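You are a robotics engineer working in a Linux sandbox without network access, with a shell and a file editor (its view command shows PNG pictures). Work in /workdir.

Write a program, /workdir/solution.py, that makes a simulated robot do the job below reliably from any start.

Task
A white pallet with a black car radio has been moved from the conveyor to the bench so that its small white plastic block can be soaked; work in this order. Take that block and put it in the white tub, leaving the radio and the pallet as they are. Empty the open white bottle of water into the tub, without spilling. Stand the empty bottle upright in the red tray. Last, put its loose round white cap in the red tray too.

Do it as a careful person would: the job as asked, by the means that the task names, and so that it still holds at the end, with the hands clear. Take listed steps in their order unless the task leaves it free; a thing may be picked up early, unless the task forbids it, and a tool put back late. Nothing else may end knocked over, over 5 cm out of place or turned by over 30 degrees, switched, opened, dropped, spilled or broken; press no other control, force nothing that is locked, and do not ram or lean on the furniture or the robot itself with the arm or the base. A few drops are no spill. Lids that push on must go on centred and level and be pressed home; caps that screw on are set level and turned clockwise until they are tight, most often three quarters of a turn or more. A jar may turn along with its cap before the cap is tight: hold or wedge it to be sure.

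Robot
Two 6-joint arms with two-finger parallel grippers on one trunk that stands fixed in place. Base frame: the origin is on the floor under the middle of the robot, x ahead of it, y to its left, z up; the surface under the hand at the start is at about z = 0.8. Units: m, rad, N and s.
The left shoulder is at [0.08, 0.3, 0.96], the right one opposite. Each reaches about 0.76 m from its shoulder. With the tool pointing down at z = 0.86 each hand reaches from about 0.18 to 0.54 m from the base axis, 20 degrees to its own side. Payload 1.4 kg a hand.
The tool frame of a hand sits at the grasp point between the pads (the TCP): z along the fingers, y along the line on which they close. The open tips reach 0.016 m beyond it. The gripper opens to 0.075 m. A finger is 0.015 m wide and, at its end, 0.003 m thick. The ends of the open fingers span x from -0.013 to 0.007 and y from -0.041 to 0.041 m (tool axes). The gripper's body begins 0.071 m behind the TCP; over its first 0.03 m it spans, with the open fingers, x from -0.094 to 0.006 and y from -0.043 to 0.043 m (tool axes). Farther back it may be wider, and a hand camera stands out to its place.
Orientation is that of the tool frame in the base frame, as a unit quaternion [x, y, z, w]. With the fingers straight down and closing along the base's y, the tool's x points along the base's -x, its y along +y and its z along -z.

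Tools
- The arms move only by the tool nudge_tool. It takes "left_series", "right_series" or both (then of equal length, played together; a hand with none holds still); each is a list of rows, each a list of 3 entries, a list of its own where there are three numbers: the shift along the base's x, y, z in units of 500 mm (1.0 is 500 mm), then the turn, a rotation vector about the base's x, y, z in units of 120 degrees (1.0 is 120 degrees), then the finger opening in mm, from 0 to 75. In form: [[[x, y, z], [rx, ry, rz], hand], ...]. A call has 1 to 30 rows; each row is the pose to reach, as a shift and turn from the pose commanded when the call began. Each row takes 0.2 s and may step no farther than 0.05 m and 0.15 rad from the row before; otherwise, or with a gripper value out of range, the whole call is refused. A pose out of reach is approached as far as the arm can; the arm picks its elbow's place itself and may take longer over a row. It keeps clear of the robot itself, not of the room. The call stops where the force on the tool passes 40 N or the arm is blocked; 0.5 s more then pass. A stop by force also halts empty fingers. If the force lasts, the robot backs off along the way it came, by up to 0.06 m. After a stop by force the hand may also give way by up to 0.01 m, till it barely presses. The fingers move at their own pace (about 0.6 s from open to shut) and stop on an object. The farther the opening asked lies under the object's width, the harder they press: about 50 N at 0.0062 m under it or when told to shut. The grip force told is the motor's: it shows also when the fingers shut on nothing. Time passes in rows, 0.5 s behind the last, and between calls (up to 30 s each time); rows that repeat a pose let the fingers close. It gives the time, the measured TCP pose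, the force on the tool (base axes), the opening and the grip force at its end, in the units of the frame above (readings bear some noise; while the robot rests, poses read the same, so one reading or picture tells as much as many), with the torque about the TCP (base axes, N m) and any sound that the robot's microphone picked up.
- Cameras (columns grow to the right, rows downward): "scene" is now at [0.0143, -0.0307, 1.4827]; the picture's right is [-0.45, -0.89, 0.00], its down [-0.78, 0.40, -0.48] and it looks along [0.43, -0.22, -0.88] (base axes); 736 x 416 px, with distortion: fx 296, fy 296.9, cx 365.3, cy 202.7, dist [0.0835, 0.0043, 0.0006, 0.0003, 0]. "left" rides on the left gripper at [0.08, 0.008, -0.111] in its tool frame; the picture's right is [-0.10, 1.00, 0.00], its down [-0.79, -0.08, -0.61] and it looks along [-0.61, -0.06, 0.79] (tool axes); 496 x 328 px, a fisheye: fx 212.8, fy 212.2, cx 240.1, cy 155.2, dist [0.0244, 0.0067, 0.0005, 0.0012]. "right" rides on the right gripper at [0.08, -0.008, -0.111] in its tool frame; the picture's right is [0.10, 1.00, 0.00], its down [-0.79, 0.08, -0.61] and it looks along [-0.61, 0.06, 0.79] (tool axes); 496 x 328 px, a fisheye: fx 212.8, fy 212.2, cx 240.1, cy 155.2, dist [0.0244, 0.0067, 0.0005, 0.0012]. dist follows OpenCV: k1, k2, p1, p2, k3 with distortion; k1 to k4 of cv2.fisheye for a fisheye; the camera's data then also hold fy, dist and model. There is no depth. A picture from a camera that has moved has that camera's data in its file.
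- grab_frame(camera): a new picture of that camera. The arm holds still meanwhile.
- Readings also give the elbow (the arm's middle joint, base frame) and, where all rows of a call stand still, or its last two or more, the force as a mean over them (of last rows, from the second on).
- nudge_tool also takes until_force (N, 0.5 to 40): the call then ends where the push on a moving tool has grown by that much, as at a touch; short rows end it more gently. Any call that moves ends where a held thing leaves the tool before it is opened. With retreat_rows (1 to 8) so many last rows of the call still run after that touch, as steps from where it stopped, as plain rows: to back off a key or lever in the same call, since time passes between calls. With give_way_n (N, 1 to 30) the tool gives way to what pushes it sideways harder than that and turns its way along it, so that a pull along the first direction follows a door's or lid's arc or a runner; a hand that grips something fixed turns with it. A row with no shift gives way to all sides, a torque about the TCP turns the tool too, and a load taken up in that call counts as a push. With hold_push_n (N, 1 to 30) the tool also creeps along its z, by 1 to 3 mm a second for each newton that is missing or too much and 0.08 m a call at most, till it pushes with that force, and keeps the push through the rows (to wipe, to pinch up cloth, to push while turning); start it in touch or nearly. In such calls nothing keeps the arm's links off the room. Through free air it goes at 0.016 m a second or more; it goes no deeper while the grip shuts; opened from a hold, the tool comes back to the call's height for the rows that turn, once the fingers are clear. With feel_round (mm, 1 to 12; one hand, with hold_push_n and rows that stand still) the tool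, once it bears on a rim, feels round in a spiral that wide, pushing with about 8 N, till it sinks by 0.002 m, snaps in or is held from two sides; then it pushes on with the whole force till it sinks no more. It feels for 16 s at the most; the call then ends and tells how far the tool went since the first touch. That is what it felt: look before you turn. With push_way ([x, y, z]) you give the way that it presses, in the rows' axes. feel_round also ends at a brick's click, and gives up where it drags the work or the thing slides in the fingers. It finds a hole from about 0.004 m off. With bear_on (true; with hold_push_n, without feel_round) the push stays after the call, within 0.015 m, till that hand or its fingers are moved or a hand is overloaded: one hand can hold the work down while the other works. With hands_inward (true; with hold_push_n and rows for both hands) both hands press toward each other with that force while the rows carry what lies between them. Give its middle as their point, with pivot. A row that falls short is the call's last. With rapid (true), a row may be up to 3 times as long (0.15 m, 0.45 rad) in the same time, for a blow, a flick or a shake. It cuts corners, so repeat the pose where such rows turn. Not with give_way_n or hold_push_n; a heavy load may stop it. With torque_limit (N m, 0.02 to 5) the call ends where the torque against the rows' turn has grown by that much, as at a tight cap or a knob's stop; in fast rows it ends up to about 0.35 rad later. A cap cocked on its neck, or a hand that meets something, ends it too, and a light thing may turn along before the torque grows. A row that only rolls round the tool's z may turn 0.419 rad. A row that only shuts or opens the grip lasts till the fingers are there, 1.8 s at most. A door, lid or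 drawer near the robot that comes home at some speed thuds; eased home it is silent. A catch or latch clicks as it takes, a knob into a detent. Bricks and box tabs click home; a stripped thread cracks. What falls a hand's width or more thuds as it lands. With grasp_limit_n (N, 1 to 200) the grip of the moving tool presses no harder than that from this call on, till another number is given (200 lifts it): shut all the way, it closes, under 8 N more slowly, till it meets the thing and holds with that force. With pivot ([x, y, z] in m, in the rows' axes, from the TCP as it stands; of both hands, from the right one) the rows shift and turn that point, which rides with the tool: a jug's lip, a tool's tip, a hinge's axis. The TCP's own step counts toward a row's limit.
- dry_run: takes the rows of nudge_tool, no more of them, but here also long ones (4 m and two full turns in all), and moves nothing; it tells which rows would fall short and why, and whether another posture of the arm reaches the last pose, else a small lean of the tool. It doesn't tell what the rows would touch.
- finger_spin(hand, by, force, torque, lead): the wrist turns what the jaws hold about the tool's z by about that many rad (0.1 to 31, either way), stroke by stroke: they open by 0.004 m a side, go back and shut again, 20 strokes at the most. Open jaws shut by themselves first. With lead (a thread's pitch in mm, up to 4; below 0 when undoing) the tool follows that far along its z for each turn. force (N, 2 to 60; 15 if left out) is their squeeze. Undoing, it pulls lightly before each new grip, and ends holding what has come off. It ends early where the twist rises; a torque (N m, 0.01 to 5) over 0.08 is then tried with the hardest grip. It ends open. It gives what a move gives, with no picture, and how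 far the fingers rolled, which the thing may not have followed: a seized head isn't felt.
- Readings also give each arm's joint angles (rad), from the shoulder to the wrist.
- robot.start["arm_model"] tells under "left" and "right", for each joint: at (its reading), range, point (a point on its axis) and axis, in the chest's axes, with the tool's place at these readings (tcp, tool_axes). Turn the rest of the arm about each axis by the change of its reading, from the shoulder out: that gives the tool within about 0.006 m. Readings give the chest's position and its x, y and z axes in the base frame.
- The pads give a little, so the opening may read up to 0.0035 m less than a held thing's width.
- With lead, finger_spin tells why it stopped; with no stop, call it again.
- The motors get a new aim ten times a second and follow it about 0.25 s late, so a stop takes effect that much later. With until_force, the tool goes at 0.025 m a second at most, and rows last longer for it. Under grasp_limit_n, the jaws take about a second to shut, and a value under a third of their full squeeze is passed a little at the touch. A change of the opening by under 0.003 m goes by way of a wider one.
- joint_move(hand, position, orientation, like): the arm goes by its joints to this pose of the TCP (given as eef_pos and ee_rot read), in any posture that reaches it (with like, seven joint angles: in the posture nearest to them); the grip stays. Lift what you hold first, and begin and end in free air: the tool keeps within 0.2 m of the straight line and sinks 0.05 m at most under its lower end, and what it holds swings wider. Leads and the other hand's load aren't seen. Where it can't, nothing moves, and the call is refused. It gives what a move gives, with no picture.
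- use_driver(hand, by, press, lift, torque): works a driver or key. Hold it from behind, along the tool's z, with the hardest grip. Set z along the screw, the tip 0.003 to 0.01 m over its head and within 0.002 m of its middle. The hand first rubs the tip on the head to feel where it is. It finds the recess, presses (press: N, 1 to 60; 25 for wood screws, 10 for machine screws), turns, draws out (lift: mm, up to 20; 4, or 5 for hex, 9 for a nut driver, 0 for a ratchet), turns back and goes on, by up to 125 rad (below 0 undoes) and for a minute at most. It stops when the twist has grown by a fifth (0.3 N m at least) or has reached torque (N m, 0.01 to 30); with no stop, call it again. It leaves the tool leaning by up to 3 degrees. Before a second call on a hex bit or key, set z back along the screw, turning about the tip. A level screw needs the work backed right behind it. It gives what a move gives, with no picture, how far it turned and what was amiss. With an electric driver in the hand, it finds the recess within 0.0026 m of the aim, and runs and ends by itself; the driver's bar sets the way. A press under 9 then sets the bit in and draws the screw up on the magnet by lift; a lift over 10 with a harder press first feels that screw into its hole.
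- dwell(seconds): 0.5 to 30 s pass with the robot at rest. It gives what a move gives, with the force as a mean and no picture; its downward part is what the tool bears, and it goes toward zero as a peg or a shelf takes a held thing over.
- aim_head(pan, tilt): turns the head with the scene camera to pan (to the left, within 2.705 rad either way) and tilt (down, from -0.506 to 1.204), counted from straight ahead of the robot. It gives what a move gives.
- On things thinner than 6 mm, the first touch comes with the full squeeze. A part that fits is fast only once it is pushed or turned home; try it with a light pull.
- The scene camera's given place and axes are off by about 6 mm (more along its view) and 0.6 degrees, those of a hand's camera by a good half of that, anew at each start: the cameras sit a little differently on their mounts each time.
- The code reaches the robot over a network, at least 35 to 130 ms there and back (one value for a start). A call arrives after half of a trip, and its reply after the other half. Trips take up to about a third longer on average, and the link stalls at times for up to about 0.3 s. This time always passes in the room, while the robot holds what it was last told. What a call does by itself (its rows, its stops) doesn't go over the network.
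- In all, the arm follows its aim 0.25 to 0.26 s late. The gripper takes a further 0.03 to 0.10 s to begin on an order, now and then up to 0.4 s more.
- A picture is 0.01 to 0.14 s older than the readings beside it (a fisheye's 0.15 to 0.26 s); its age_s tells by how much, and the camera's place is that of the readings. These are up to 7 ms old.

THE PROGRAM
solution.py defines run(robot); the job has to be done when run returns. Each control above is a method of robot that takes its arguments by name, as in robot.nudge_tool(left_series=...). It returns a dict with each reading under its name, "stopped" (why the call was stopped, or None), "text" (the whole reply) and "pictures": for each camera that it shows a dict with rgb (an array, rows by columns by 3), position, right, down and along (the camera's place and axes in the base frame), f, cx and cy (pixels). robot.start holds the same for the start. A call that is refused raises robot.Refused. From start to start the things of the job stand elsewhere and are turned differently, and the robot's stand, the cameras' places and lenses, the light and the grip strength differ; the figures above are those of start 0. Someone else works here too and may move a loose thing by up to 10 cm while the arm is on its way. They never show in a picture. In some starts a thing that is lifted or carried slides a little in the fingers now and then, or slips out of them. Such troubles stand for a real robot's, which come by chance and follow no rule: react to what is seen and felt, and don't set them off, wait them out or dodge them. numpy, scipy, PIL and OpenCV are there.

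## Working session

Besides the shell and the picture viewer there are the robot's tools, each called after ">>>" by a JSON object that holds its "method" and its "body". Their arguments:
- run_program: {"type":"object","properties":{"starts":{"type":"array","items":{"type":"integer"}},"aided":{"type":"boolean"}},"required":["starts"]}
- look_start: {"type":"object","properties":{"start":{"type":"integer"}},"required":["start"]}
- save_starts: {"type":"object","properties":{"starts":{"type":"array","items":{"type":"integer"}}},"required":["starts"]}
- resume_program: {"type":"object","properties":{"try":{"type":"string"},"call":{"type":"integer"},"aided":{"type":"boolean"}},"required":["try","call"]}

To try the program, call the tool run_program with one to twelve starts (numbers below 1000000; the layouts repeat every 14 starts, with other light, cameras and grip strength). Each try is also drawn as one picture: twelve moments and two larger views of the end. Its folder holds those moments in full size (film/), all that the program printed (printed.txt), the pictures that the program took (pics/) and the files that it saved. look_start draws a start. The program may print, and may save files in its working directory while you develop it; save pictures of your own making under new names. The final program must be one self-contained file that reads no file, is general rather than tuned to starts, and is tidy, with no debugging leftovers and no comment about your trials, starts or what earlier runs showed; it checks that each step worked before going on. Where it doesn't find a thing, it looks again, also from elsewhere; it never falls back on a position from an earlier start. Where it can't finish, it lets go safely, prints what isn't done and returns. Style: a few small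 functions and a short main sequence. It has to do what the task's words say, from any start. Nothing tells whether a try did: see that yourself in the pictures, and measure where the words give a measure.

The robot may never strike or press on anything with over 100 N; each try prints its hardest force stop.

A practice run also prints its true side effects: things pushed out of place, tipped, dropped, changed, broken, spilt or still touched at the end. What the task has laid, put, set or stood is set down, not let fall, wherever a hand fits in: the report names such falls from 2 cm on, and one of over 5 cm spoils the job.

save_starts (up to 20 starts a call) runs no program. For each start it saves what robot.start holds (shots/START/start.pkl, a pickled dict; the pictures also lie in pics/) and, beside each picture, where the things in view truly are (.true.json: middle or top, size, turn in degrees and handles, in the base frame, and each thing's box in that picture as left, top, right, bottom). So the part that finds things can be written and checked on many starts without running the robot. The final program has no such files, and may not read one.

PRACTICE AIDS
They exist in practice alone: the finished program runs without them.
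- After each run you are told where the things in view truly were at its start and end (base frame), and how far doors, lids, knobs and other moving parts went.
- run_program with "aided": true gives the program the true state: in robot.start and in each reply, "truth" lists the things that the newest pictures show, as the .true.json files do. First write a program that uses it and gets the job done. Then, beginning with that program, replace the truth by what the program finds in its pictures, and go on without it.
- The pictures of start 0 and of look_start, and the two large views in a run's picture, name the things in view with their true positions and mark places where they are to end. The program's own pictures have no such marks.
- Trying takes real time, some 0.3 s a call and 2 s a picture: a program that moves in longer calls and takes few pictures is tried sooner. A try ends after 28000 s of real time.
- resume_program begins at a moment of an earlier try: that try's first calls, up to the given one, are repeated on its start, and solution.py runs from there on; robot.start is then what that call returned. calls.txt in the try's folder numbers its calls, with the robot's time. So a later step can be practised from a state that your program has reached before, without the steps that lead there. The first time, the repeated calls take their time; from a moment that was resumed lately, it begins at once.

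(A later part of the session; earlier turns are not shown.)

```bash
cd /workdir && cat src/3_arm.py src/4_skills.py src/9_debug.py build.py
```

```text
# ---------------------------------------------------------------- arms

class Arm:
    """One arm, with its readings put right by what the hands' cameras last saw."""

    def __init__(self, robot, scene, side):
        self.robot, self.scene, self.side, self.sign = robot, scene, side, 1 if side == "left" else -1
        self.reply, self.opening = robot.start, 75
        self.rise, self.twist = 0.0, Rot.identity()                 # this arm's own part of the correction
        self.held, self.grip, self.taken_at = None, None, None      # the grip is the thing's pose in the tool frame
        self.parking = Pose([0.30, 0.55 * self.sign, 1.05], tool(45.0 * self.sign, 40.0))
        self.camera_error = camera_error(View(robot.start["pictures"][side]), self.reading(), self.width())

    def reading(self):
        return Pose(self.reply[self.side + "_eef_pos"], Rot.from_quat(self.reply[self.side + "_ee_rot"]))

    def pose(self):
        return self.reading().shifted(self.scene.offset + self.rise * UP) * Pose(np.zeros(3), self.twist)

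    def correct(self, pose):
        x, y, self.rise = pose.p - self.reading().p
        self.scene.offset, self.twist = np.array([x, y, 0.0]), self.reading().rot.inv() * pose.rot

    def width(self):
        return self.reply[self.side + "_width"]

    def view(self):
        """A new picture from the hand's camera, without the hand."""
        picture = self.robot.grab_frame(camera=self.side)["pictures"][self.side]
        view = View(picture, self.pose() * Pose(self.camera_error, Rot.identity()) * self.reading().inv())
        finger = FINGER + [0, self.width() / 2, 0]
        return view.without(*map(self.pose().points, (finger, finger * [1, -1, 1], PALM)))

    def move(self, *waypoints, step=0.03, angle=0.1, rest=0, **options):
        """Go from the measured pose through the waypoints; this also takes up the joints' sag."""
        origin = self.pose()
        path = interpolate([origin, *waypoints] + [waypoints[-1]] * rest, step, angle)
        for first in range(0, len(path.p), 30):
            part = path[first:first + 30]
            shifts = (part.p - origin.p) / 0.5
            turns = (part.rot * origin.rot.inv()).as_rotvec(degrees=True) / 120
            rows = [[s.tolist(), t.tolist(), self.opening] for s, t in zip(shifts, turns)]
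            self.reply = self.robot.nudge_tool(**{self.side + "_series": rows}, **options)
            origin = part[-1]
            self.check_hold()
            if self.reply["stopped"]:
                raise Trouble(f"the {self.side} arm was stopped: {self.reply['stopped']}")

    def distance(self, goal):
        return np.linalg.norm(self.pose().p - goal.p)

    def reach(self, goal, within=0.012, at_most=0.03, **pace):
        """Move to a pose, and on while the soft joints leave the hand off it, but press down only once more."""
        for attempt in range(4):
            self.move(goal, **pace)
            debug('reach', (self.pose().p - goal.p) * 1000) if within < .01 or self.distance(goal) > within else 0
            if self.distance(goal) < within or (attempt and self.pose().p[2] > goal.p[2]):
                break
        if self.distance(goal) > at_most:
            raise Trouble(f"the {self.side} hand does not get to its place")

    def set_opening(self, opening, **options):
        self.opening = opening
        self.move(self.pose(), rest=2, **options)

    def check_hold(self):
        if self.held and not -0.007 < self.width() - SIZE[self.held][1] < 0.006:
            lost, self.held = self.held, None
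            raise Trouble(f"the {lost} is not in the fingers")

    def posture(self, hand):
        """For a stack of tool poses: the margin to the joints' limits (rad) and points along the wrist."""
        hand = hand * Pose(np.zeros(3), self.twist.inv())
        base, upper, fore = self.scene.offset + [0.06, 0.3 * self.sign, 0.96 + self.rise], 0.264, 0.2523
        wrist = hand.p + hand.rot.apply([-0.0436, 0.0, -0.1665])
        out = (wrist - base) * [1, 1, 0]
        out /= np.linalg.norm(out, axis=1, keepdims=True)
        across, fingers, back = np.cross(UP, out), hand.axis(2), -hand.axis(0)
        pitch = np.arctan2(-fingers[:, 2], dot(fingers, out))
        top = out * np.sin(pitch)[:, None] + UP * np.cos(pitch)[:, None]
        yaw = np.arcsin(np.clip(dot(fingers, across), -1, 1))
        roll = np.arctan2(dot(back, np.cross(top, fingers)), dot(back, top))
        knuckle = wrist - 0.074 * np.cross(across, top)
        r, h = dot(knuckle - base, out) - 0.02, knuckle[:, 2] - base[2]
        span = np.hypot(r, h)
        rise = np.arctan2(h, r) + np.arccos(np.clip((upper**2 + span**2 - fore**2) / (2 * upper * span), -1, 1))
        droop = np.arctan2(upper * np.sin(rise) - h, r - upper * np.cos(rise)) + 0.24
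        elbow = base + out * (0.02 + upper * np.cos(rise))[:, None] + UP * upper * np.sin(rise)[:, None]
        margin = np.min([1.536 - abs(pitch - droop), 1.45 - abs(yaw), 2.06 - abs(roll),
                         10 * (upper + fore - span - 0.006), 2.9 - rise - droop], axis=0)
        links = [wrist + 0.05 * top, (wrist + knuckle) / 2, knuckle, 0.7 * knuckle + 0.3 * elbow]
        return margin, np.stack(links, 1)


def hand_balls(opening, held=None, grip=None):
    """The hand, its camera and what it holds as balls (x, y, z, radius) in the tool frame."""
    finger = [(0.013, 0.003, (-0.009, 0.003)), (0.0, 0.005, (0.002, -0.014)), (-0.01, 0.006, (0.001, -0.022)),
              (-0.02, 0.007, (0.0, -0.034)), (-0.035, 0.010, (-0.003, -0.025, -0.047)),
              (-0.052, 0.013, (-0.006, -0.033, -0.06, -0.082))]
    balls = [(x, side * (opening / 2 + r - 0.001), z, r) for z, r, xs in finger for x in xs for side in (-1, 1)]
    outer_edges = np.linspace([(0.002, 0.005, -0.013), (-0.024, 0.005, -0.013)], [(0.002, 0.022, -0.06), (-0.085, 0.022, -0.06)], 6)
    balls += [(x, side * (opening / 2 + y), z, 0.004) for x, y, z in outer_edges.reshape(-1, 3) for side in (-1, 1)]
    balls += [(x, y, -0.07, 0.015) for x in (-0.008, -0.044, -0.08) for y in (-0.03, 0.0, 0.03)]
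    balls += [(-0.083, 0, -0.09, 0.015), (-0.044, 0, -0.1, 0.032), (-0.044, 0, -0.15, 0.034)]
    balls += [(x, 0, -0.122, 0.01) for x in (0.01, 0.035, 0.06)] + [(0.087, 0, -0.121, 0.022)]
    if held == "bottle":
        balls += [(*p, 0.012) for p in grip.points(turn(np.arange(0, 360, 90)).apply([0.02, 0, 0.01]))]
        balls += [(*p, 0.03) for p in grip.points(np.outer([0.03, 0.06, 0.09], UP))]
    elif held:
        balls += [(*p, 0.013) for p in grip.points([(0, side * (SIZE[held][1] / 2 - 0.013), 0.009) for side in (-1, 1)])]
    return np.array(balls)


# ---------------------------------------------------------------- planning

def clearance(scene, arm, hands, balls, handled, enough=0.03, **slack):
    """Room between the arm and all but the handled thing for a stack of tool poses, less a toll near the joints' limits."""
    margin, links = arm.posture(hands)
    room, near = np.zeros(len(margin)), margin > -0.3
    if near.any():
        points = np.concatenate([hands[near].points(balls[:, :3]), links[near]], 1)
        radii = np.r_[balls[:, 3], [0.042] * links.shape[1]]
        room[near] = (scene.free_space(points, **slack, **{str(handled): 1.0}) - radii).min(1)
    return np.minimum(room, enough) - np.interp(margin, [-5, 0, 0.2, 0.8], [2, 0.02, 0.0025, 0])


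def grip_for(name, lean):
    """The pose in the tool frame of an upright thing that is taken at such a lean."""
    rot = tool(0.0, lean).inv()
    spot = {"bottle": [0, 0, 0.074], "cap": [0, 0, 0.0155], "block": [-0.003, 0, 0.015]}[name]
    return Pose(PINCH * (name in FLAT) - rot.apply(spot), rot)


def plan_grasp(scene, arm, name):
    """The merit of the best way to take a thing, its tool pose and its grip."""
    thing = scene.things[name]
    low, liked, high = {"bottle": (56, 62, 80), "cap": (15, 36, 50), "block": (15, 38, 50)}[name]
    headings = np.arange(-120, 121, 5.0) if name in ROUND else thing.yaw() + np.array([0.0, 180.0])
    heading, lean = grid(headings, np.arange(low, high + 1, 3.0))
    grips = grip_for(name, lean)
    hands = Pose(np.tile(thing.p, (len(lean), 1)), turn(heading)) * grips.inv()
    balls = hand_balls(OPENING[name] / 1000)
    if name in FLAT:
        line_of_sight = np.linspace(CAMERA, PINCH + [0.008, 0, 0.01], 12)[:-2]
        balls = np.vstack([balls, np.c_[line_of_sight, np.full(10, 0.008)]])
    merit = np.minimum(clearance(scene, arm, hands, balls, name, bench=0.022 if name in FLAT else 0.012),
                       clearance(scene, arm, hands.shifted(-0.05 * hands.axis(2)), balls, name) + 0.005)
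    merit -= 3e-4 * abs(lean - liked)
    return merit.max(), hands[merit.argmax()], grips[merit.argmax()]


def plan_release(scene, arm, name, grip, box):
    """The merit and tool pose of the best way to set a flat thing down in a box. It may be tipped a little."""
    limits = np.array([*(SIZE[box][:2] / 2 - 0.022), 0.005, 150, 12, 20])
    balls = hand_balls(SIZE[name][1] + 0.005, name, grip)
    fingers = balls[balls[:, 2] > -0.065]

    def hands(rows):
        x, y, lift, heading, bank, rock = np.clip(rows, -limits, limits).T
        rot = Rot.from_euler("ZXY", np.c_[heading, bank, rock], degrees=True)
        edge = abs(rot.as_matrix()[:, 2, :2]) @ SIZE[name][:2] / 2
        return Pose(scene.things[box].points(np.c_[x, y, WALL + 0.005 + lift + edge]), rot) * grip.inv()

    def merit(rows):
        poses = hands(rows)
        points = poses.points(fingers[:, :3])
        to_walls = prism(-outline_distance(box, scene.things[box], points) - WALL, points[..., 2] - BENCH - SIZE[box][2])
        room = np.min([(to_walls - fingers[:, 3]).min(1) + 0.003,
                       clearance(scene, arm, poses, balls, name, bench=0.022, **{box: 0.003}),
                       clearance(scene, arm, poses.shifted(0.075 * UP), balls, name)], axis=0)
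        height, off_centre = (poses * grip).p[:, 2] - BENCH - WALL, np.hypot(rows[:, 0], rows[:, 1])
        return room - 0.25 * height - 0.02 * off_centre - 5e-5 * abs(rows[:, 4:]).sum(1)

    value, row = maximise(merit, scatter(limits, 5000), limits / 3, 16, 30)
    return value, hands(row[None])[0]


def room_to_move(scene, arm, name, box):
    merit, _, grip = plan_grasp(scene, arm, name)
    return min(merit, plan_release(scene, arm, name, grip, box)[0] + 0.004)


def plan_stand(scene, arms, arm):
    """The tool pose that stands the held bottle in that corner of the tray which leaves most room to bring the cap."""
    options, headings = [], np.arange(-110, 111, 5.0)
    for foot in scene.things["tray"].points(np.column_stack(grid([-0.038, 0.038], [-0.008, 0.008], [WALL]))):
        hands = Pose(np.tile(foot, (len(headings), 1)), turn(headings)) * arm.grip.inv()
        merit = np.min([clearance(scene, arm, hands.shifted(by), hand_balls(0.075), "bottle")
                        for by in (0, 0.07 * UP, -0.06 * hands.axis(2))], axis=0)
        later = copy.copy(scene)
        later.things = {**scene.things, "bottle": Pose(foot, turn(0.0))}
        for_cap = max(room_to_move(later, either, "cap", "tray") for either in arms)
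        options.append((min(merit.max() + 0.004, for_cap) + 0.1 * merit.max(), hands[merit.argmax()]))
    debug('stand', [round(float(option[0]), 3) for option in options])
    return best(options)[1]


def plan_look(scene, arm, box):
    """A tool pose from which the hand's camera sees a box beside the held bottle."""
    steepest = max(arm.grip.inv().lean() - 38, 25)
    heading, lean, side, distance = grid(np.arange(-100, 101, 10.0), steepest + np.arange(0, 11, 5), [-1, 1], [0.26, 0.3, 0.34])
    rot = tool(heading, lean)
    ray = np.c_[np.full(len(side), -0.234), 0.544 * side, np.full(len(side), 0.803)]
    hands = Pose(scene.things[box].p + 0.03 * UP - rot.apply(CAMERA + distance[:, None] * ray), rot)
    merit = clearance(scene, arm, hands, hand_balls(0.06, "bottle", arm.grip), "bottle", enough=0.05)
    merit -= 0.03 * np.linalg.norm(hands.p - arm.pose().p, axis=1) + 0.05 * distance
    debug('look', heading[merit.argmax()], lean[merit.argmax()], side[merit.argmax()], distance[merit.argmax()], merit.max())
    return hands[merit.argmax()]


def plan_pour(scene, arm):
    """Tool poses that tip the held bottle step by step with its mouth low over the tub, or None if there is no room.
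    It is never rolled so far that a finger comes under the stream. Way and roll may change a little on the way."""
    tub, ways, rolls = scene.things["tub"], np.arange(-180, 180, 10.0), np.r_[-55:-14:10, 15:56:10]
    tilt, way, roll, height, off_centre = grid(POUR_TILTS, ways, rolls, np.r_[0.1:0.145:0.01, 0.16:0.21:0.02], [-0.018, 0, 0.018])
    rot, flow = turn(way, tilt) * turn(roll), np.interp(tilt, [60, 80, 105, 125], [0.2, 1, 1, 0.35])
    throw = turn(way).apply([0.09, 0, 0]) * (flow * np.sqrt(height))[:, None]
    mouths = tub.points(np.c_[off_centre, 0 * height, height]) - throw
    hands = Pose(mouths - rot.apply(SIZE["bottle"][2] * UP), rot) * arm.grip.inv()
    room = clearance(scene, arm, hands, hand_balls(0.06, "bottle", arm.grip), "bottle")
    lack, crosswise = np.maximum(0.027 - room, 0), np.sin(np.radians(way - tub.yaw()))**2
    costs = flow * (1.5 * height + 0.045 * crosswise + 2 * abs(off_centre)) + 3 * lack + 200 * lack**2 + 3e-4 * abs(roll)
    costs = costs.reshape(len(POUR_TILTS), len(ways) * len(rolls), -1)
    way, roll = grid(ways, rolls)
    change = np.maximum(abs((way - way[:, None] + 180) % 360 - 180), abs(roll - roll[:, None]))
    path = cheapest_path(costs.min(2), 4e-4 * change**2)
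    picks = [np.ravel_multi_index((k, n, costs[k, n].argmin()), costs.shape) for k, n in enumerate(path)]
    debug('pour', way[path], roll[path], height[picks], off_centre[picks], room[picks] * 1000, room[picks].min())
    return [hands[pick] for pick in picks] if room[picks].min() > 0.004 else None


def travel(scene, arm, goal):
    """Take the hand to a pose in the open by the lowest path that is well clear."""
    here, balls, paths = arm.pose(), hand_balls(arm.width(), arm.held, arm.grip), []
    for level, farthest, inward in zip(*grid(np.arange(0.88, 1.15, 0.03), [0.42, 0.52, 1], [-0.06, 0.0, 0.06, 0.12])):
        rise, drop = (end.shifted([min(farthest - end.p[0], 0), 0, max(level - end.p[2], 0)]) for end in (here, goal))
        across = interpolate([rise, drop], 0.02, 0.05)
        waypoints = [here, rise, across[len(across.p) // 2].shifted([-inward, 0, 0]), drop, goal]
        room = clearance(scene, arm, interpolate(waypoints, 0.02, 0.1), balls, arm.held, enough=0.05)
        paths.append((-np.linalg.norm(0.05 - room, 4) - 0.03 * (level + abs(inward) - 0.1 * farthest), waypoints, room))
    _, waypoints, room = best(paths)
    debug('travel', np.array([room[0], room.min(), room[-1]]), waypoints[2].p)
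    for last, waypoint in zip(waypoints, waypoints[1:]):
        if not np.allclose(waypoint.p, last.p):
            arm.reach(waypoint)
# ---------------------------------------------------------------- looking
< truncated lines 247-276 >
...se) if name == "tub" else scene.shade
        debug('survey', {n: (p.p[:2], round(p.yaw())) for n, p in things.items()}, 'shade', scene.shade)
        if needed <= things.keys():
            return
    raise Trouble("not to be seen: " + ", ".join(needed - things.keys()))


def locate(scene, arm, name, shifts, turns):
    """Fit a thing to a new picture from the hand. Gives the score, and the hand's pose on the map by that fit.
    The same picture tells whether what the hand holds has slid."""
    view, hand, thing = arm.view(), arm.pose(), scene.things[name]
    if arm.held:
        score, seen = refine(view, arm.held, (hand * arm.grip).shifted(-0.005 * UP), [0.012, 0.003, 0.016], [2, 12, 1])
        debug('held', round(score, 2), ((hand * arm.grip).inv() * seen).p * 1000, ((hand * arm.grip).inv() * seen).rot.as_rotvec(degrees=True))
        arm.grip = hand.inv() * seen if score > 0.72 else arm.grip
        view = view.without(solid(arm.held, hand * arm.grip, 1.15))
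    away = {other: np.linalg.norm(pose.p - view.position) for other, pose in scene.things.items()}
    in_front = [other for other in ("bottle", *BOXES) if other not in (name, arm.held) and away[other] < away[name] + 0.05]
    view = view.without(*(solid(other, scene.things[other], 1.1) for other in in_front))
    score, seen = refine(view, name, thing, shifts, turns)
    log('sight', view, arm, name, thing, seen, score)
    return score, thing * seen.inv() * hand


def sight(scene, arm, name, again=False):
    """Put the hand's place on the map right by a look at a thing; gives how far that moved it.
    A thing that the hand missed once, and that the head has found again since, is doubted less."""
    span, doubt = (0.04, 0.75) if name in scene.missed else (0.1, 1.0)
    shifts, turns, limit = ([0.015, 0.015, 0.012], [3, 3, 3], 0.02) if again else ([span, span, 0.02], [6, 6, 7], 0.045)
    score, hand = locate(scene, arm, name, shifts, turns)
    change = arm.distance(hand)
    debug('sight', name, round(score, 2), 'change', (hand.p - arm.pose().p) * 1000, 'offset', (hand.p - arm.reading().p) * 1000, 'twist', (arm.reading().rot.inv() * hand.rot).as_rotvec(degrees=True))
    if score < doubt * THINGS[name].near_match or change > limit:
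        scene.missed.add(name)
        raise Trouble(f"the {name} is not where it was")
    arm.correct(hand)
    return change


def glance(scene, arm, box, span):
    """A last check on a box that the held bottle may hide; it counts only if enough of the box shows."""
    score, hand = locate(scene, arm, box, [span, span, 0.012], [3, 3, 6])
    debug('entry', round(score, 2), (hand.p - arm.pose().p) * 1000)
    if score > 0.8:
        if arm.distance(hand) > 0.045:
            raise Trouble(f"the {box} is not where it was")
        arm.correct(hand)


def close_in(scene, arm, name, stations):
    """Go through the stations, looking at a thing from each until the hand is where it should be."""
    travel(scene, arm, stations[0])
    for number, station in enumerate(stations):
        for look in range(3):
            arm.move(station, step=0.02, rest=1)
            if sight(scene, arm, name, again=number + look > 0) < 0.008:
                break
        else:
            raise Trouble(f"the {name} does not stay in one place")


# ---------------------------------------------------------------- handling

def take(scene, arm, name):
    merit, goal, grip = plan_grasp(scene, arm, name)
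    debug('take', name, arm.side, 'merit', round(merit, 3), 'heading', round((goal * grip).yaw()), 'lean', round(goal.lean()))
    if merit < -0.025:
        raise Trouble(f"there is no room to take the {name}")
    back = -goal.axis(2)
    if name == "bottle":
        first = nodded(goal.shifted(0.11 * back + 0.02 * UP), goal.lean() - 45)
        stations = [first, goal.shifted(0.065 * back), goal.shifted(0.03 * back)]
    else:
        stations = [goal.shifted(by * (back + UP)) for by in (0.042, 0.016)]
    arm.opening = OPENING[name]
    close_in(scene, arm, name, stations)
    arm.reach(goal, within=0.003 if name in FLAT else 0.006, at_most=0.012, step=0.005)
    log('final', arm.view(), arm, name, scene.things[name])
    arm.set_opening(0, grasp_limit_n=40)
    debug('closed', (arm.pose().p - goal.p) * 1000, arm.width())
    arm.held, arm.grip, arm.taken_at = name, arm.pose().inv() * goal * grip, goal * grip
    arm.grip.p[1] = 0.0
    scene.set_down.discard(name)
    arm.check_hold()
    arm.reach(arm.pose().shifted(0.06 * UP) if name in FLAT else nodded(arm.pose().shifted(0.08 * UP), -15), step=0.015)


def let_go(arm, name):
    """Open just enough and draw back: level from the bottle, straight up from a flat thing."""
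    if arm.held:
        arm.scene.things[name], arm.held = arm.pose() * arm.grip, None
    arm.set_opening(75 if name == "bottle" else min(round(1000 * arm.width()) + 10, 75))
    log('released', arm.view(), arm)
    away = 0.03 * UP - 0.07 * arm.pose().axis(2) if name == "bottle" else 0.08 * UP
    arm.reach(arm.pose().shifted(away), step=0.015)


def lower(arm, goal, heights=(0.045, 0.02, 0.0)):
    """Lower the held thing by way of some heights over its goal. A hand that is held up takes its push off again."""
    strain = np.zeros(3)
    for stage in (goal.shifted(height * UP) for height in heights):
        arm.move(stage, step=0.007)
        strain += stage.p - arm.pose().p
        debug('stage', (arm.pose().p - stage.p) * 1000)
        if arm.distance(stage) > 0.025:
            break
    short = arm.distance(goal)
    debug('foot', (arm.pose() * arm.grip).p, (arm.pose().p - goal.p) * 1000)
    if short > 0.008:
        arm.move(arm.pose().shifted(-strain), step=0.01)
    if short > (0.03 if arm.held in FLAT else 0.02):
        raise Trouble(f"the {arm.held} does not come down")


def put_back(scene, arm):
    name, goal = arm.held, arm.taken_at * arm.grip.inv()
    travel(scene, arm, goal.shifted(0.08 * UP))
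    lower(arm, goal)
    let_go(arm, name)
    travel(scene, arm, arm.parking)


def transfer(scene, arms, name, box):
    """Set a flat thing down in a box, with the hand that has most room for it."""
    arm = next((arm for arm in arms if arm.held), None) or max(arms, key=lambda arm: room_to_move(scene, arm, name, box))
    if not arm.held:
        take(scene, arm, name)
    merit, goal = plan_release(scene, arm, name, arm.grip, box)
    debug('release merit', round(merit, 3), 'heading', round((goal * arm.grip).yaw()), 'lean', round(goal.lean()))
    close_in(scene, arm, box, [goal.shifted(0.075 * UP)])
    too_low = BENCH + WALL + 0.002 - solid(name, goal * arm.grip)[:, 2].min()
    lower(arm, goal.shifted(max(too_low, 0) * UP))
    let_go(arm, name)
    scene.set_down.add(name)


def bring_bottle(scene, arms, box):
    """Get the bottle into the hand on the tray's side, and that hand's place right by a look at a box."""
    arm = next((arm for arm in arms if arm.held), arms[int(scene.things["tray"].p[1] < 0)])
    if not arm.held:
        take(scene, arm, "bottle")
    close_in(scene, arm, box, [plan_look(scene, arm, box)])
    if arm.grip.inv().p[2] > 0.088 or arm.grip.inv().lean() < 45:
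        put_back(scene, arm)
        raise Trouble("the bottle has slid in the fingers and must be taken anew")
    return arm


def pour(scene, arms):
    scene.dry_shade = scene.dry_shade or scene.shade
    arm = bring_bottle(scene, arms, "tub")
    poses = plan_pour(scene, arm)
    if not poses:
        put_back(scene, arm)
        raise Trouble("there is no room to pour with this grip")
    travel(scene, arm, poses[0])
    glance(scene, arm, "tub", 0.1)
    arm.reach(poses[0], within=0.008, at_most=0.02)
    way_back = [poses[0]]
    try:
        for pose in poses[1:]:
            arm.move(pose, step=0.01, angle=0.017)
            way_back.insert(0, pose)
            debug('mouth', len(way_back), mouth_error(scene, arm))
        arm.robot.dwell(seconds=3)
        scene.pours += 1
    finally:
        arm.move(*way_back, angle=0.08)


def stand(scene, arms):
    """Lower the bottle into the middle of the tray, where a glance shows the walls, then set it down in its corner."""
    arm = bring_bottle(scene, arms, "tray")
    goal = plan_stand(scene, arms, arm)
    entry = goal.shifted(0.6 * (scene.things["tray"].p - (goal * arm.grip).p) * [1, 1, 0] + 0.02 * UP)
    travel(scene, arm, entry.shifted(0.06 * UP))
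    lower(arm, entry, (0.025, 0.0))
    glance(scene, arm, "tray", 0.025)
    lower(arm, goal.shifted(-0.003 * UP), (0.018, 0.0))
    let_go(arm, "bottle")


def park(scene, arm, name, troubled):
    """Take a hand out of the head's view; after trouble it first gets clear of whatever it is at."""
    if arm.distance(arm.parking) > 0.07:
        if troubled and arm.held:
            arm.reach(arm.pose().shifted(0.05 * UP), step=0.015)
        elif troubled:
            let_go(arm, name)
        travel(scene, arm, arm.parking)


# ---------------------------------------------------------------- the job

class Step(NamedTuple):
    words: str
    thing: str
    action: Callable
    done: Callable


def succeeds(robot, action, *arguments):
    try:
        action(*arguments)
        return True
    except (Trouble, robot.Refused) as trouble:
        print(trouble)
        debug('TROUBLE', trouble)
        return False


def accomplish(robot, scene, arms, step):
    """Look at the bench and work on a step in turns, until it is seen to be done or has failed too often."""
    for _ in range(6):
        if step.done():
            break
        troubled = not succeeds(robot, step.action)
        for arm in arms:
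            if not succeeds(robot, park, scene, arm, step.thing, troubled):
                succeeds(robot, park, scene, arm, step.thing, True)
        if not any(succeeds(robot, survey, robot, scene, arms) for _ in range(2)):
            return False
    return step.done()


def run(robot):
    scene = Scene()
    arms = [Arm(robot, scene, side) for side in ("left", "right")]
    steps = [
        Step("put the block in the tub", "block", lambda: transfer(scene, arms, "block", "tub"),
             lambda: scene.inside("block", "tub")),
        Step("empty the bottle into the tub", "bottle", lambda: pour(scene, arms),
             lambda: scene.watered() or scene.pours == 2),
        Step("stand the bottle in the tray", "bottle", lambda: stand(scene, arms),
             lambda: scene.inside("bottle", "tray")),
        Step("put the cap in the tray", "cap", lambda: transfer(scene, arms, "cap", "tray"),
             lambda: scene.inside("cap", "tray")),
    ]
    for arm in arms:
        succeeds(robot, arm.move, Pose(arm.pose().p + 0.1 * UP, tool(0.0, 15.0)), arm.parking)
    if any(succeeds(robot, survey, robot, scene, arms) for _ in range(2)):
        for step in steps:
            if not accomplish(robot, scene, arms, step):
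                break
    for arm in arms:
        if arm.held:
            succeeds(robot, put_back, scene, arm)
    undone = [step.words for step in steps if not step.done()]
    if undone:
        print("Not done:", "; ".join(undone))
    else:
        print("Done." if scene.watered() else "Done, but the tub does not look wet.")


import pickle
np.set_printoptions(precision=3,suppress=True,linewidth=200)
RAD={}; LOG=[]; RAW={}; CLOCK=[0]
NAMES={'small white edge block':'block','sponge tub':'tub','rinse water bottle':'bottle','lid':'cap','reject tray':'tray'}
DBG=open('debug.txt','w')
def debug(*a): print('  [%.1f]'%CLOCK[0],*[x.round(1) if isinstance(x,np.ndarray) and abs(x).max()>1.5 else x for x in a],file=DBG,flush=True)
def mouth_error(scene,arm):
    if 'bottle' not in RAW: return None
    b=arm.pose()*arm.grip; t=RAW['bottle']
    e=np.subtract(t['centre'],RAW['tub']['centre'])+.02*UP-(b.points([[0,0,.074]])[0]-scene.things['tub'].p)
    w=b.axis(2)*[1,1,0]; w/=np.linalg.norm(w)
    return np.r_[e@w*1000,e@np.cross(UP,w)*1000,e[2]*1000,t['tilt']-(180-b.lean())].round(),t['tilt']
def pk(p): return None if p is None else (p.p,p.rot.as_quat())
def log(tag,pic,arm=None,name=None,expected=None,seen=None,score=None):
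    if pic is None: return
    clear=None
    if isinstance(pic,View): clear=pic.clear>0; pic={**pic.camera,'position':pic.position,'right':pic.axes[:,0],'down':pic.axes[:,1],'along':pic.axes[:,2]}
    LOG.append(dict(tag=tag,pic=pic,clear=clear,score=score,name=name,clock=CLOCK[0],expected=pk(expected),seen=pk(seen),truth=dict(RAW),side=arm and arm.side,hand=arm and pk(arm.pose()),reading=arm and pk(arm.reading()),width=arm and arm.width(),held=arm and arm.held,grip=arm and pk(arm.grip)))
class Spy:
    def __init__(s,robot): s.robot=robot; s.start=robot.start; s.Refused=robot.Refused; s.note(robot.start)
    def note(s,r):
        CLOCK[0]=r.get('clock',CLOCK[0])
        for t in r.get('truth',[]):
            if t['name'] in('radio power key','radio volume knob'):
                old=RAD.setdefault(t['name'],t['centre'])
                if np.linalg.norm(np.subtract(old,t['centre']))>.0016: debug('TRUTH','radio',old,'->',t['centre'],0); RAD[t['name']]=t['centre']
            if t['name'] in NAMES and 'centre' in t:
                n=NAMES[t['name']]; old=RAW.get(n); RAW[n]=t
                if old and np.linalg.norm(np.subtract(old['centre'],t['centre']))>.004 and t['foot_top_z'][0]<.81 and old['foot_top_z'][0]<.81: debug('TRUTH',n,old['centre'],'->',t['centre'],t['tilt'])
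    def __getattr__(s,k):
        def call(**kw):
            r=getattr(s.robot,k)(**kw); s.note(r); CALLS[0]+=1
            extra=[l for l in r['text'].split('\n') if not l.startswith(('clock','left_','right_','chest','head','taken','stops so far','left joints','right joints'))]
            if extra and k!='dry_run': debug(k,extra)
            return r
        return call
CALLS=[0]; STATES={}; RESUME=None
def keep(scene,arms):
    enc=lambda v:('pose',pk(v)) if isinstance(v,Pose) else ('raw',v)
    STATES[CALLS[0]]=pickle.dumps([{k:v for k,v in vars(scene).items() if k not in('things','clutter')}]+[{k:enc(v) for k,v in vars(a).items() if k not in('robot','scene','reply')} for a in arms])
    pickle.dump(STATES,open('states.pkl','wb')); return CALLS[0]
def restore(scene,arms):
    if RESUME:
        s,*rest=pickle.loads(RESUME); vars(scene).update(s)
        for a,d in zip(arms,rest): vars(a).update({k:Pose(v[0],Rot.from_quat(v[1])) if t=='pose' else v for k,(t,v) in d.items()})
_run=run
def run(robot):
    try: _run(Spy(robot))
    finally: pickle.dump(LOG,open('log.pkl','wb'))
import sys,re
parts=[open(f'/workdir/src/{n}.py').read().strip('\n') for n in ('1_head','2_see','3_arm','4_skills')]
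text='\n\n\n'.join(parts)+'\n'
if sys.argv[1]=='dev': text+=open('/workdir/src/9_debug.py').read()
else: text=''.join(l for l in text.splitlines(True) if not re.match(r'\s*(debug|log)\(',l))
if len(sys.argv)>2: text+=open(sys.argv[2]).read()
open('/workdir/solution.py','w').write(text); compile(text,'solution.py','exec'); print(len(text.splitlines()),'lines')
```

```bash
cd /workdir && sed -n 1,36p src/4_skills.py; ls runs | tail -15; cat t_pl.py; cat rep.py
```

```text
# ---------------------------------------------------------------- looking

def bench_views(robot, arms):
    """Pictures of the whole bench: from the head turned three ways, then from each empty hand."""
    for pan, tilt in ((0.0, 0.95), (0.35, 1.1), (-0.35, 0.8)):
        robot.aim_head(pan=pan, tilt=tilt)
        yield View(robot.grab_frame(camera="scene")["pictures"]["scene"])
    for arm in arms:
        if not arm.held:
            arm.move(Pose([0.36, 0.27 * arm.sign, 1.04], tool(-30.0 * arm.sign, 15.0)), rest=2)
            view = arm.view()
            arm.move(arm.parking)
            yield view


def survey(robot, scene, arms):
    """Map the bench anew, looking from elsewhere for as long as a thing is missing that should be in view."""
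    names = [name for name in THINGS if all(arm.held != name for arm in arms)]
    needed = set(names) - scene.set_down
    things, first = {}, None
    scene.things = things
    for view in bench_views(robot, arms):
        log('survey', view.camera)
        first = first or view
        for name in [name for name in names if name not in things]:
            if name in FLAT:
                scene.clutter = map_clutter(first.without(*(solid(other, things[other]) for other in things)))
            pose = search(view.without(*(solid(other, things[other]) for other in ROUND if other in things)), name, scene)
            if pose:
                things[name] = pose
                scene.shade = tub_shade(view, pose) if name == "tub" else scene.shade
        debug('survey', {n: (p.p[:2], round(p.yaw())) for n, p in things.items()}, 'shade', scene.shade)
        if needed <= things.keys():
            return
    raise Trouble("not to be seen: " + ", ".join(needed - things.keys()))

014_start53
014_start54
014_start56
014_start59
014_start63
015_start53
016_start53
017_start59
018_start59
019_start60
019_start65
019_start67
019_start68
019_start69
019_start73
exec(open('testplan.py').read().split('def work')[0])
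def restage(L,i,side='right'):
    """scene and arm as they were at log entry i"""
    l=L[i]; s=[x for x in L[:i+1] if x['tag']=='survey'][-1]; v=View(s['pic']); S=Scene()
    for name in THINGS:
        if name in FLAT: S.clutter=map_clutter(v.without(*(solid(o,p) for o,p in S.things.items())))
        p=search(v,name,S) if name!='block' else None
        if p: S.things[name]=p
    class R: start=start(0)
    B=FA(R,S,side); B.at=P(l['reading']); B.held=l['held']; B.grip=l['grip'] and P(l['grip'])
    B.correct(P(l['expected'])*P(l['seen']).inv()*P(l['hand']) if l['seen'] else P(l['hand']))
    return S,B
def show(S,B,poses):
    hs=Pose(np.array([p.p for p in poses]),Rot.concatenate([p.rot for p in poses])); balls=hand_balls(.06,'bottle',B.grip)
    m,links=B.posture(hs); pts=np.concatenate([hs.points(balls[:,:3]),links],1); r=np.r_[balls[:,3],[.042]*4]
    g=S.free_space(pts,bottle=1)-r
    print('  margin',m.round(2),'\n  room',(g.min(1)*1000).round(),'\n  ball',g.argmin(1),len(balls))
if __name__=='__main__':
  src=open('src/3_arm.py').read(); exec(src[src.index('def plan_pour'):src.index('def travel')].replace('> 0.33','> 33'))
  for n,L in logs('013_start31'):
    for i,l in enumerate(L):
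        if l['tag']=='sight' and l['name']=='tub' and l['held']=='bottle' and L[i+1]['tag']!='sight':
            S,B=restage(L,i); print(i,'grip lean %.0f'%B.grip.inv().lean(),B.grip.points([[0,0,.085]])[0]*1000,B.twist.as_rotvec(degrees=True),S.offset)
            p=plan_pour(S,B); print(DBG[-1]); show(S,B,p)
            if i>24: break
import sys,glob,re
for d in sorted(glob.glob('/workdir/runs/'+sys.argv[1]),key=lambda d:int(d.split('start')[-1])):
    T=open(d+'/debug.txt').read().split('\n'); o=[]
    for l in T:
        t=re.match(r'\s*\[([\d.]+)\] (.*)',l)
        if not t: continue
        c,m=t.groups(); w=m.split(); n=lambda s:[float(x) for x in re.findall(r'-?\d+\.?\d*(?:e-?\d+)?',s)]
        if w[0]=='take': o.append(f'\n  {c} take {w[1]} {w[2][0]} m{w[4]} h{w[6]} l{w[8]}')
        elif w[0]=='sight': o.append(f"{w[1][:3]}{w[2]}/{sum(x*x for x in n(m.split('change')[1])[:3])**.5:.0f}")
        elif w[0]=='held': o.append(f"(h{w[1]}/{n(m)[3]:.0f})")
        elif w[0]=='closed': o.append('cl%.0f,%.0f,%.0f w%.1f'%(*n(m)[:3],1000*n(m)[3]))
        elif w[0]=='release': o.append(f'rel m{w[2]} h{w[4]} l{w[6]}')
        elif w[0]=='foot': o.append('foot%.0f,%.0f,%.0f'%tuple(n(m)[3:6]))
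        elif w[0]=='entry': o.append(f"entry{w[1]}/{sum(x*x for x in n(m)[1:4])**.5:.0f}")
        elif w[0]=='pour': o.append(f'pour {n(m)[4]:.0f},{n(m)[14]:.0f} r{n(m)[-1]:.3f}')
        elif w[0]=='travel' and n(m)[1]<.012: o.append(f'T{n(m)[1]:.3f}')
        elif w[0]=='mouth' and w[1]=='5': o.append('mouth%.0f,%.0f,%.0f,t%.0f'%tuple(n(m)[1:5]))
        elif w[0]=='TROUBLE': o.append(f'**{c} {m[8:]}**')
        elif w[0]=='TRUTH': a=n(m); o.append(f'<{w[1]} moved {1000*(a[3]-a[0]):.0f},{1000*(a[4]-a[1]):.0f},{1000*(a[5]-a[2]):.0f} t{a[6]:.0f}>')
        elif w[0]=='survey': s='s%.2f'%float(m.split('shade')[1]); o.append(s) if not o or o[-1]!=s else 0
        elif w[0] in('nudge_tool','dwell','aim_head'): o.append('{'+c+' '+m[12:110]+'}')
    print(d.split('/')[-1],' '.join(o))
```

```bash
cd /workdir && awk -F'[][]' '$2>150' runs/019_start60/debug.txt | sed 's/hand out of reach[^}]*}/OOR}/g' | cut -c1-260 | head -120
```

```text
  [150.1] reach [-0.141  0.652 -0.288]
  [153.5] mouth 2 (array([-1.,  1., -2.,  2.]), 68)
  [156.5] mouth 3 (array([-2.,  1., -4.,  2.]), 79)
  [158.7] mouth 4 (array([-3.,  2., -5.,  2.]), 86)
  [160.7] mouth 5 (array([-4.,  3., -5.,  1.]), 92)
  [162.5] mouth 6 (array([-5.,  3., -5.,  2.]), 98)
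  [164.8] mouth 7 (array([-6.,  3., -5.,  1.]), 105)
  [166.8] mouth 8 (array([-7.,  5., -5.,  2.]), 112)
  [169.1] mouth 9 (array([-8.,  6., -5.,  2.]), 120)
  [171.1] mouth 10 (array([-10.,   6.,  -5.,   2.]), 126)
  [179.5] travel [0.034 0.034 0.05 ] [ 0.359 -0.305  0.997]
  [186.8] search tub 1.04 [ 0.4 -0.1 85.9]
  [186.8] search tray 1.07 [ 0.4 -0.3  8.6]
  [186.8] search cap 1.18 [ 0.4  0.  -4. ]
  [186.8] search block 0.7 [  0.3  -0.4 208.1]
  [186.8] survey {'tub': (array([ 0.443, -0.095]), 86), 'tray': (array([ 0.427, -0.258]), 9), 'cap': (array([0.384, 0.009]), -4)} shade 0.2838804
  [186.8] look 10.0 35 1 0.26 0.03024275030974426
  [186.8] travel [0.05 0.05 0.05] [ 0.359 -0.469  0.978]
  [197.8] held 1.0 [2.8 0.6 1.5] [-0.4 -6.   0.1]
  [197.8] sight tray 1.18 change [-0.2  3.4  9.5] offset [-19.6  -1.5   4.7] twist [ 0.4  2.7 -2.1]
  [202.1] held 1.0 [ 3.3  0.  -0.9] [-0.6 -5.6 -0. ]
  [202.1] sight tray 1.21 change [ 0.065 -0.332 -1.1  ] offset [-19.6  -1.9   3.6] twist [ 0.3  2.8 -2.1]
  [202.1] travel [ 0.05  -0.177 -0.177] [ 0.47  -0.239  0.939]
  [207.2] TRUTH tray [0.443, -0.259, 0.827] -> [0.445, -0.224, 0.827] 0
  [210.2] nudge_tool ["right hand out of reach, approached as far as the arm can: row 3 (row 3: the arm can't take that pose from this posture; short by 0.017 m and 0.0 rad)"]
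  [210.2] reach [-38.6   2.7   7.9]
  [211.0] nudge_tool ["right hand out of reach, approached as far as the arm can: row 1 (row 1: the arm can't take that pose from this posture; short by 0.018 m and 0.017 rad)"]
  [211.0] reach [-41.1   1.4  -6.5]
  [211.8] nudge_tool ["right hand out of reach, approached as far as the arm can: row 1 (row 1: the arm can't take that pose from this posture; short by 0.02 m and 0.017 rad)"]
  [211.8] reach [-40.1   1.5  -4.1]
  [212.6] nudge_tool ["right hand out of reach, approached as far as the arm can: row 1 (row 1: the arm can't take that pose from this posture; short by 0.019 m and 0.0 rad)"]
  [212.6] reach [-40.4   1.5 -11.4]
  [212.6] TROUBLE the right hand does not get to its place
  [213.4] nudge_tool ["right hand out of reach, approached as far as the arm can: row 1 (row 1: the arm can't take that pose from this posture; short by 0.01 m and 0.0 rad)"]
  [213.4] reach [ -0.3  -0.2 -54.4]
  [214.3] nudge_tool ["right hand out of reach, approached as far as the arm can: row 1 (row 1: the arm can't take that pose from this posture; short by 0.011 m and 0.0 rad)"]
  [214.3] reach [  0.1  -0.4 -47.4]
  [215.1] nudge_tool ["right hand out of reach, approached as far as the arm can: row 1 (row 1: the arm can't take that pose from this posture; short by 0.01 m and 0.0 rad)"]
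  [215.1] reach [ -0.9  -0.6 -38.5]
  [215.9] nudge_tool ["right hand out of reach, approached as far as the arm can: row 1 (row 1: the arm can't take that pose from this posture; short by 0.01 m and 0.0 rad)"]
  [215.9] reach [ -1.   -0.6 -33.3]
  [215.9] TROUBLE the right hand does not get to its place
  [216.7] nudge_tool ["right hand out of reach, approached as far as the arm can: row 1 (row 1: the arm can't take that pose from this posture; short by 0.01 m and 0.0 rad)"]
  [216.7] reach [ -1.9  -0.6 -49.4]
  [217.5] nudge_tool ["right hand out of reach, approached as far as the arm can: row 1 (row 1: the arm can't take that pose from this posture; short by 0.008 m and 0.0 rad)"]
  [217.5] reach [ -4.5  -1.  -48.6]
  [218.3] nudge_tool ["right hand out of reach, approached as far as the arm can: row 1 (row 1: the arm can't take that pose from this posture; short by 0.008 m and 0.0 rad)"]
  [218.3] reach [ -4.1  -1.1 -47.3]
  [219.1] nudge_tool ["right hand out of reach, approached as far as the arm can: row 1 (row 1: the arm can't take that pose from this posture; short by 0.009 m and 0.0 rad)"]
  [219.1] reach [ -4.5  -1.7 -43.5]
  [219.1] TROUBLE the right hand does not get to its place
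  [220.2] search tub 1.03 [ 0.4 -0.1 84.9]
  [220.2] search tray 0.75 [ 0.4 -0.2  6.8]
  [220.2] search cap 1.23 [0.4 0.  7.6]
  [220.2] search block 0.72 [  0.6  -0.1 132.5]
  [220.2] survey {'tub': (array([ 0.442, -0.094]), 85), 'tray': (array([ 0.433, -0.227]), 7), 'cap': (array([0.384, 0.009]), 8)} shade 0.3809092
  [220.2] look 10.0 25 -1 0.3 0.028499248406763177
  [220.2] travel [0.04 0.04 0.05] [ 0.387 -0.082  0.959]
  [234.9] held 0.86 [ 0.2 -0.5 -2. ] [ 0.8  4.4 -0.3]
  [234.9] sight tray 1.24 change [ 5.1 -1.1 -1.8] offset [-14.5  -3.    1.9] twist [ 2.3  1.2 -3.3]
  [234.9] travel [ 0.05  -0.114 -0.114] [ 0.392 -0.087  0.954]
  [243.8] nudge_tool ["right hand out of reach, approached as far as the arm can: row 7 (row 7: the arm can't take that pose from this posture; short by 0.029 m and 0.0 rad)"]
  [243.8] reach [-23.4   1.6   8.8]
  [244.6] nudge_tool ["right hand out of reach, approached as far as the arm can: row 1 (row 1: the arm can't take that pose from this posture; short by 0.024 m and 0.035 rad)"]
  [244.6] reach [-30.   -0.2  -7.7]
  [245.4] nudge_tool ["right hand out of reach, approached as far as the arm can: row 1 (row 1: the arm can't take that pose from this posture; short by 0.015 m and 0.017 rad)"]
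  [245.4] reach [-26.3   0.6   1.6]
  [246.4] nudge_tool ["right hand out of reach, approached as far as the arm can: row 2 (row 2: the arm can't take that pose from this posture; short by 0.007 m and 0.0 rad)"]
  [246.4] stage [-24.1   0.6  31.9]
  [246.4] foot [ 0.586 -0.107  0.877] [-24.1   0.6  76.9]
  [248.0] TROUBLE the bottle does not come down
  [249.0] nudge_tool ["right hand out of reach, approached as far as the arm can: row 2 (row 2: the arm can't take that pose from this posture; short by 0.005 m and 0.0 rad)"]
  [249.0] reach [ -4.1  -0.7 -31.1]
  [249.8] nudge_tool ["right hand out of reach, approached as far as the arm can: row 1 (row 1: the arm can't take that pose from this posture; short by 0.009 m and 0.0 rad)"]
  [249.8] reach [ -3.8  -0.5 -27.9]
  [250.6] nudge_tool ["right hand out of reach, approached as far as the arm can: row 1 (row 1: the arm can't take that pose from this posture; short by 0.012 m and 0.0 rad)"]
  [250.6] reach [ -4.7  -0.9 -31.9]
  [251.4] nudge_tool ["right hand out of reach, approached as far as the arm can: row 1 (row 1: the arm can't take that pose from this posture; short by 0.009 m and 0.0 rad)"]
  [251.4] reach [ -6.3  -1.5 -38.8]
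  [251.4] TROUBLE the right hand does not get to its place
  [252.2] nudge_tool ["right hand out of reach, approached as far as the arm can: row 1 (row 1: the arm can't take that pose from this posture; short by 0.011 m and 0.0 rad)"]
  [252.2] reach [  1.1   0.3 -38.6]
  [253.1] nudge_tool ["right hand out of reach, approached as far as the arm can: row 1 (row 1: the arm can't take that pose from this posture; short by 0.011 m and 0.0 rad)"]
  [253.1] reach [  0.8   0.2 -38.3]
  [253.9] nudge_tool ["right hand out of reach, approached as far as the arm can: row 1 (row 1: the arm can't take that pose from this posture; short by 0.011 m and 0.0 rad)"]
  [253.9] reach [  0.    0.  -29.9]
  [254.7] nudge_tool ["right hand out of reach, approached as far as the arm can: row 1 (row 1: the arm can't take that pose from this posture; short by 0.013 m and 0.017 rad)"]
  [254.7] reach [ -0.8   0.2 -21.7]
  [254.7] travel [0.038 0.038 0.05 ] [ 0.358 -0.331  1.034]
  [262.8] search tub 1.07 [ 0.4 -0.1 85. ]
  [262.8] search tray 1.02 [ 0.4 -0.2  4.9]
  [262.8] search cap 1.18 [ 0.4  0.  -5.2]
  [262.8] search block 0.68 [  0.3  -0.4 207.8]
  [262.8] survey {'tub': (array([ 0.443, -0.094]), 85), 'tray': (array([ 0.429, -0.224]), 5), 'cap': (array([0.384, 0.009]), -5)} shade 0.28681204
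  [262.8] look 0.0 25 1 0.26 0.029703661149841624
  [262.8] travel [0.05 0.05 0.05] [ 0.355 -0.452  0.983]
  [274.5] held 1.01 [-3.3  0.3  1.5] [-0.1  3.9  0. ]
  [274.5] sight tray 1.17 change [-8.4  1.3  6. ] offset [-22.9  -1.7   7.9] twist [ 1.9  2.8 -1.4]
  [278.5] held 0.92 [ 2.1  0.1 -0.9] [ 0.1 -2.1 -0.1]
  [278.5] sight tray 1.18 change [ 0.798 -0.619 -1.039] offset [-22.1  -2.3   6.8] twist [ 1.6  2.8 -1.5]
  [278.5] stand [0.009, 0.01, 0.014, 0.014]
  [278.5] travel [0.05  0.036 0.036] [ 0.437 -0.28   1.   ]
  [286.1] reach [ -1.5   0.7 -14.6]
  [292.5] stage [ 0.563  0.059 -0.024]
  [293.9] stage [-0.037  0.159  0.676]
  [293.9] foot [ 0.444 -0.226  0.825] [-0.037  0.159  0.676]
  [293.9] held 1.1 [ 4.8  0.3 -1.7] [ 0.5 -6.2  0. ]
  [293.9] entry 0.89 [ 2.2  0.3 -9. ]
  [298.6] stage [-2.1  1.5 -3.6]
  [299.9] stage [3.1 0.1 5.2]
  [299.9] foot [ 0.476 -0.227  0.804] [3.1 0.1 5.2]
  [303.4] travel [0.02 0.02 0.05] [ 0.364 -0.403  1.04 ]
  [309.7] search tub 1.07 [ 0.4 -0.1 84.8]
  [309.7] search bottle 0.85 [ 0.5 -0.2 10.2]
  [309.7] search tray 0.99 [ 0.4 -0.2  5.1]
  [309.7] search cap 1.18 [0.4 0.  5.9]
  [309.7] search block 0.68 [  0.3  -0.4 208.1]
  [309.7] survey {'tub': (array([ 0.442, -0.094]), 85), 'bottle': (array([ 0.476, -0.228]), 10), 'tray': (array([ 0.431, -0.225]), 5), 'cap': (array([0.384, 0.009]), 6)} shade 0.28924844
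  [309.7] take cap right merit 0.027 heading -35 lean 36
  [309.7] travel [0.05  0.048 0.048] [ 0.331 -0.242  0.968]
```

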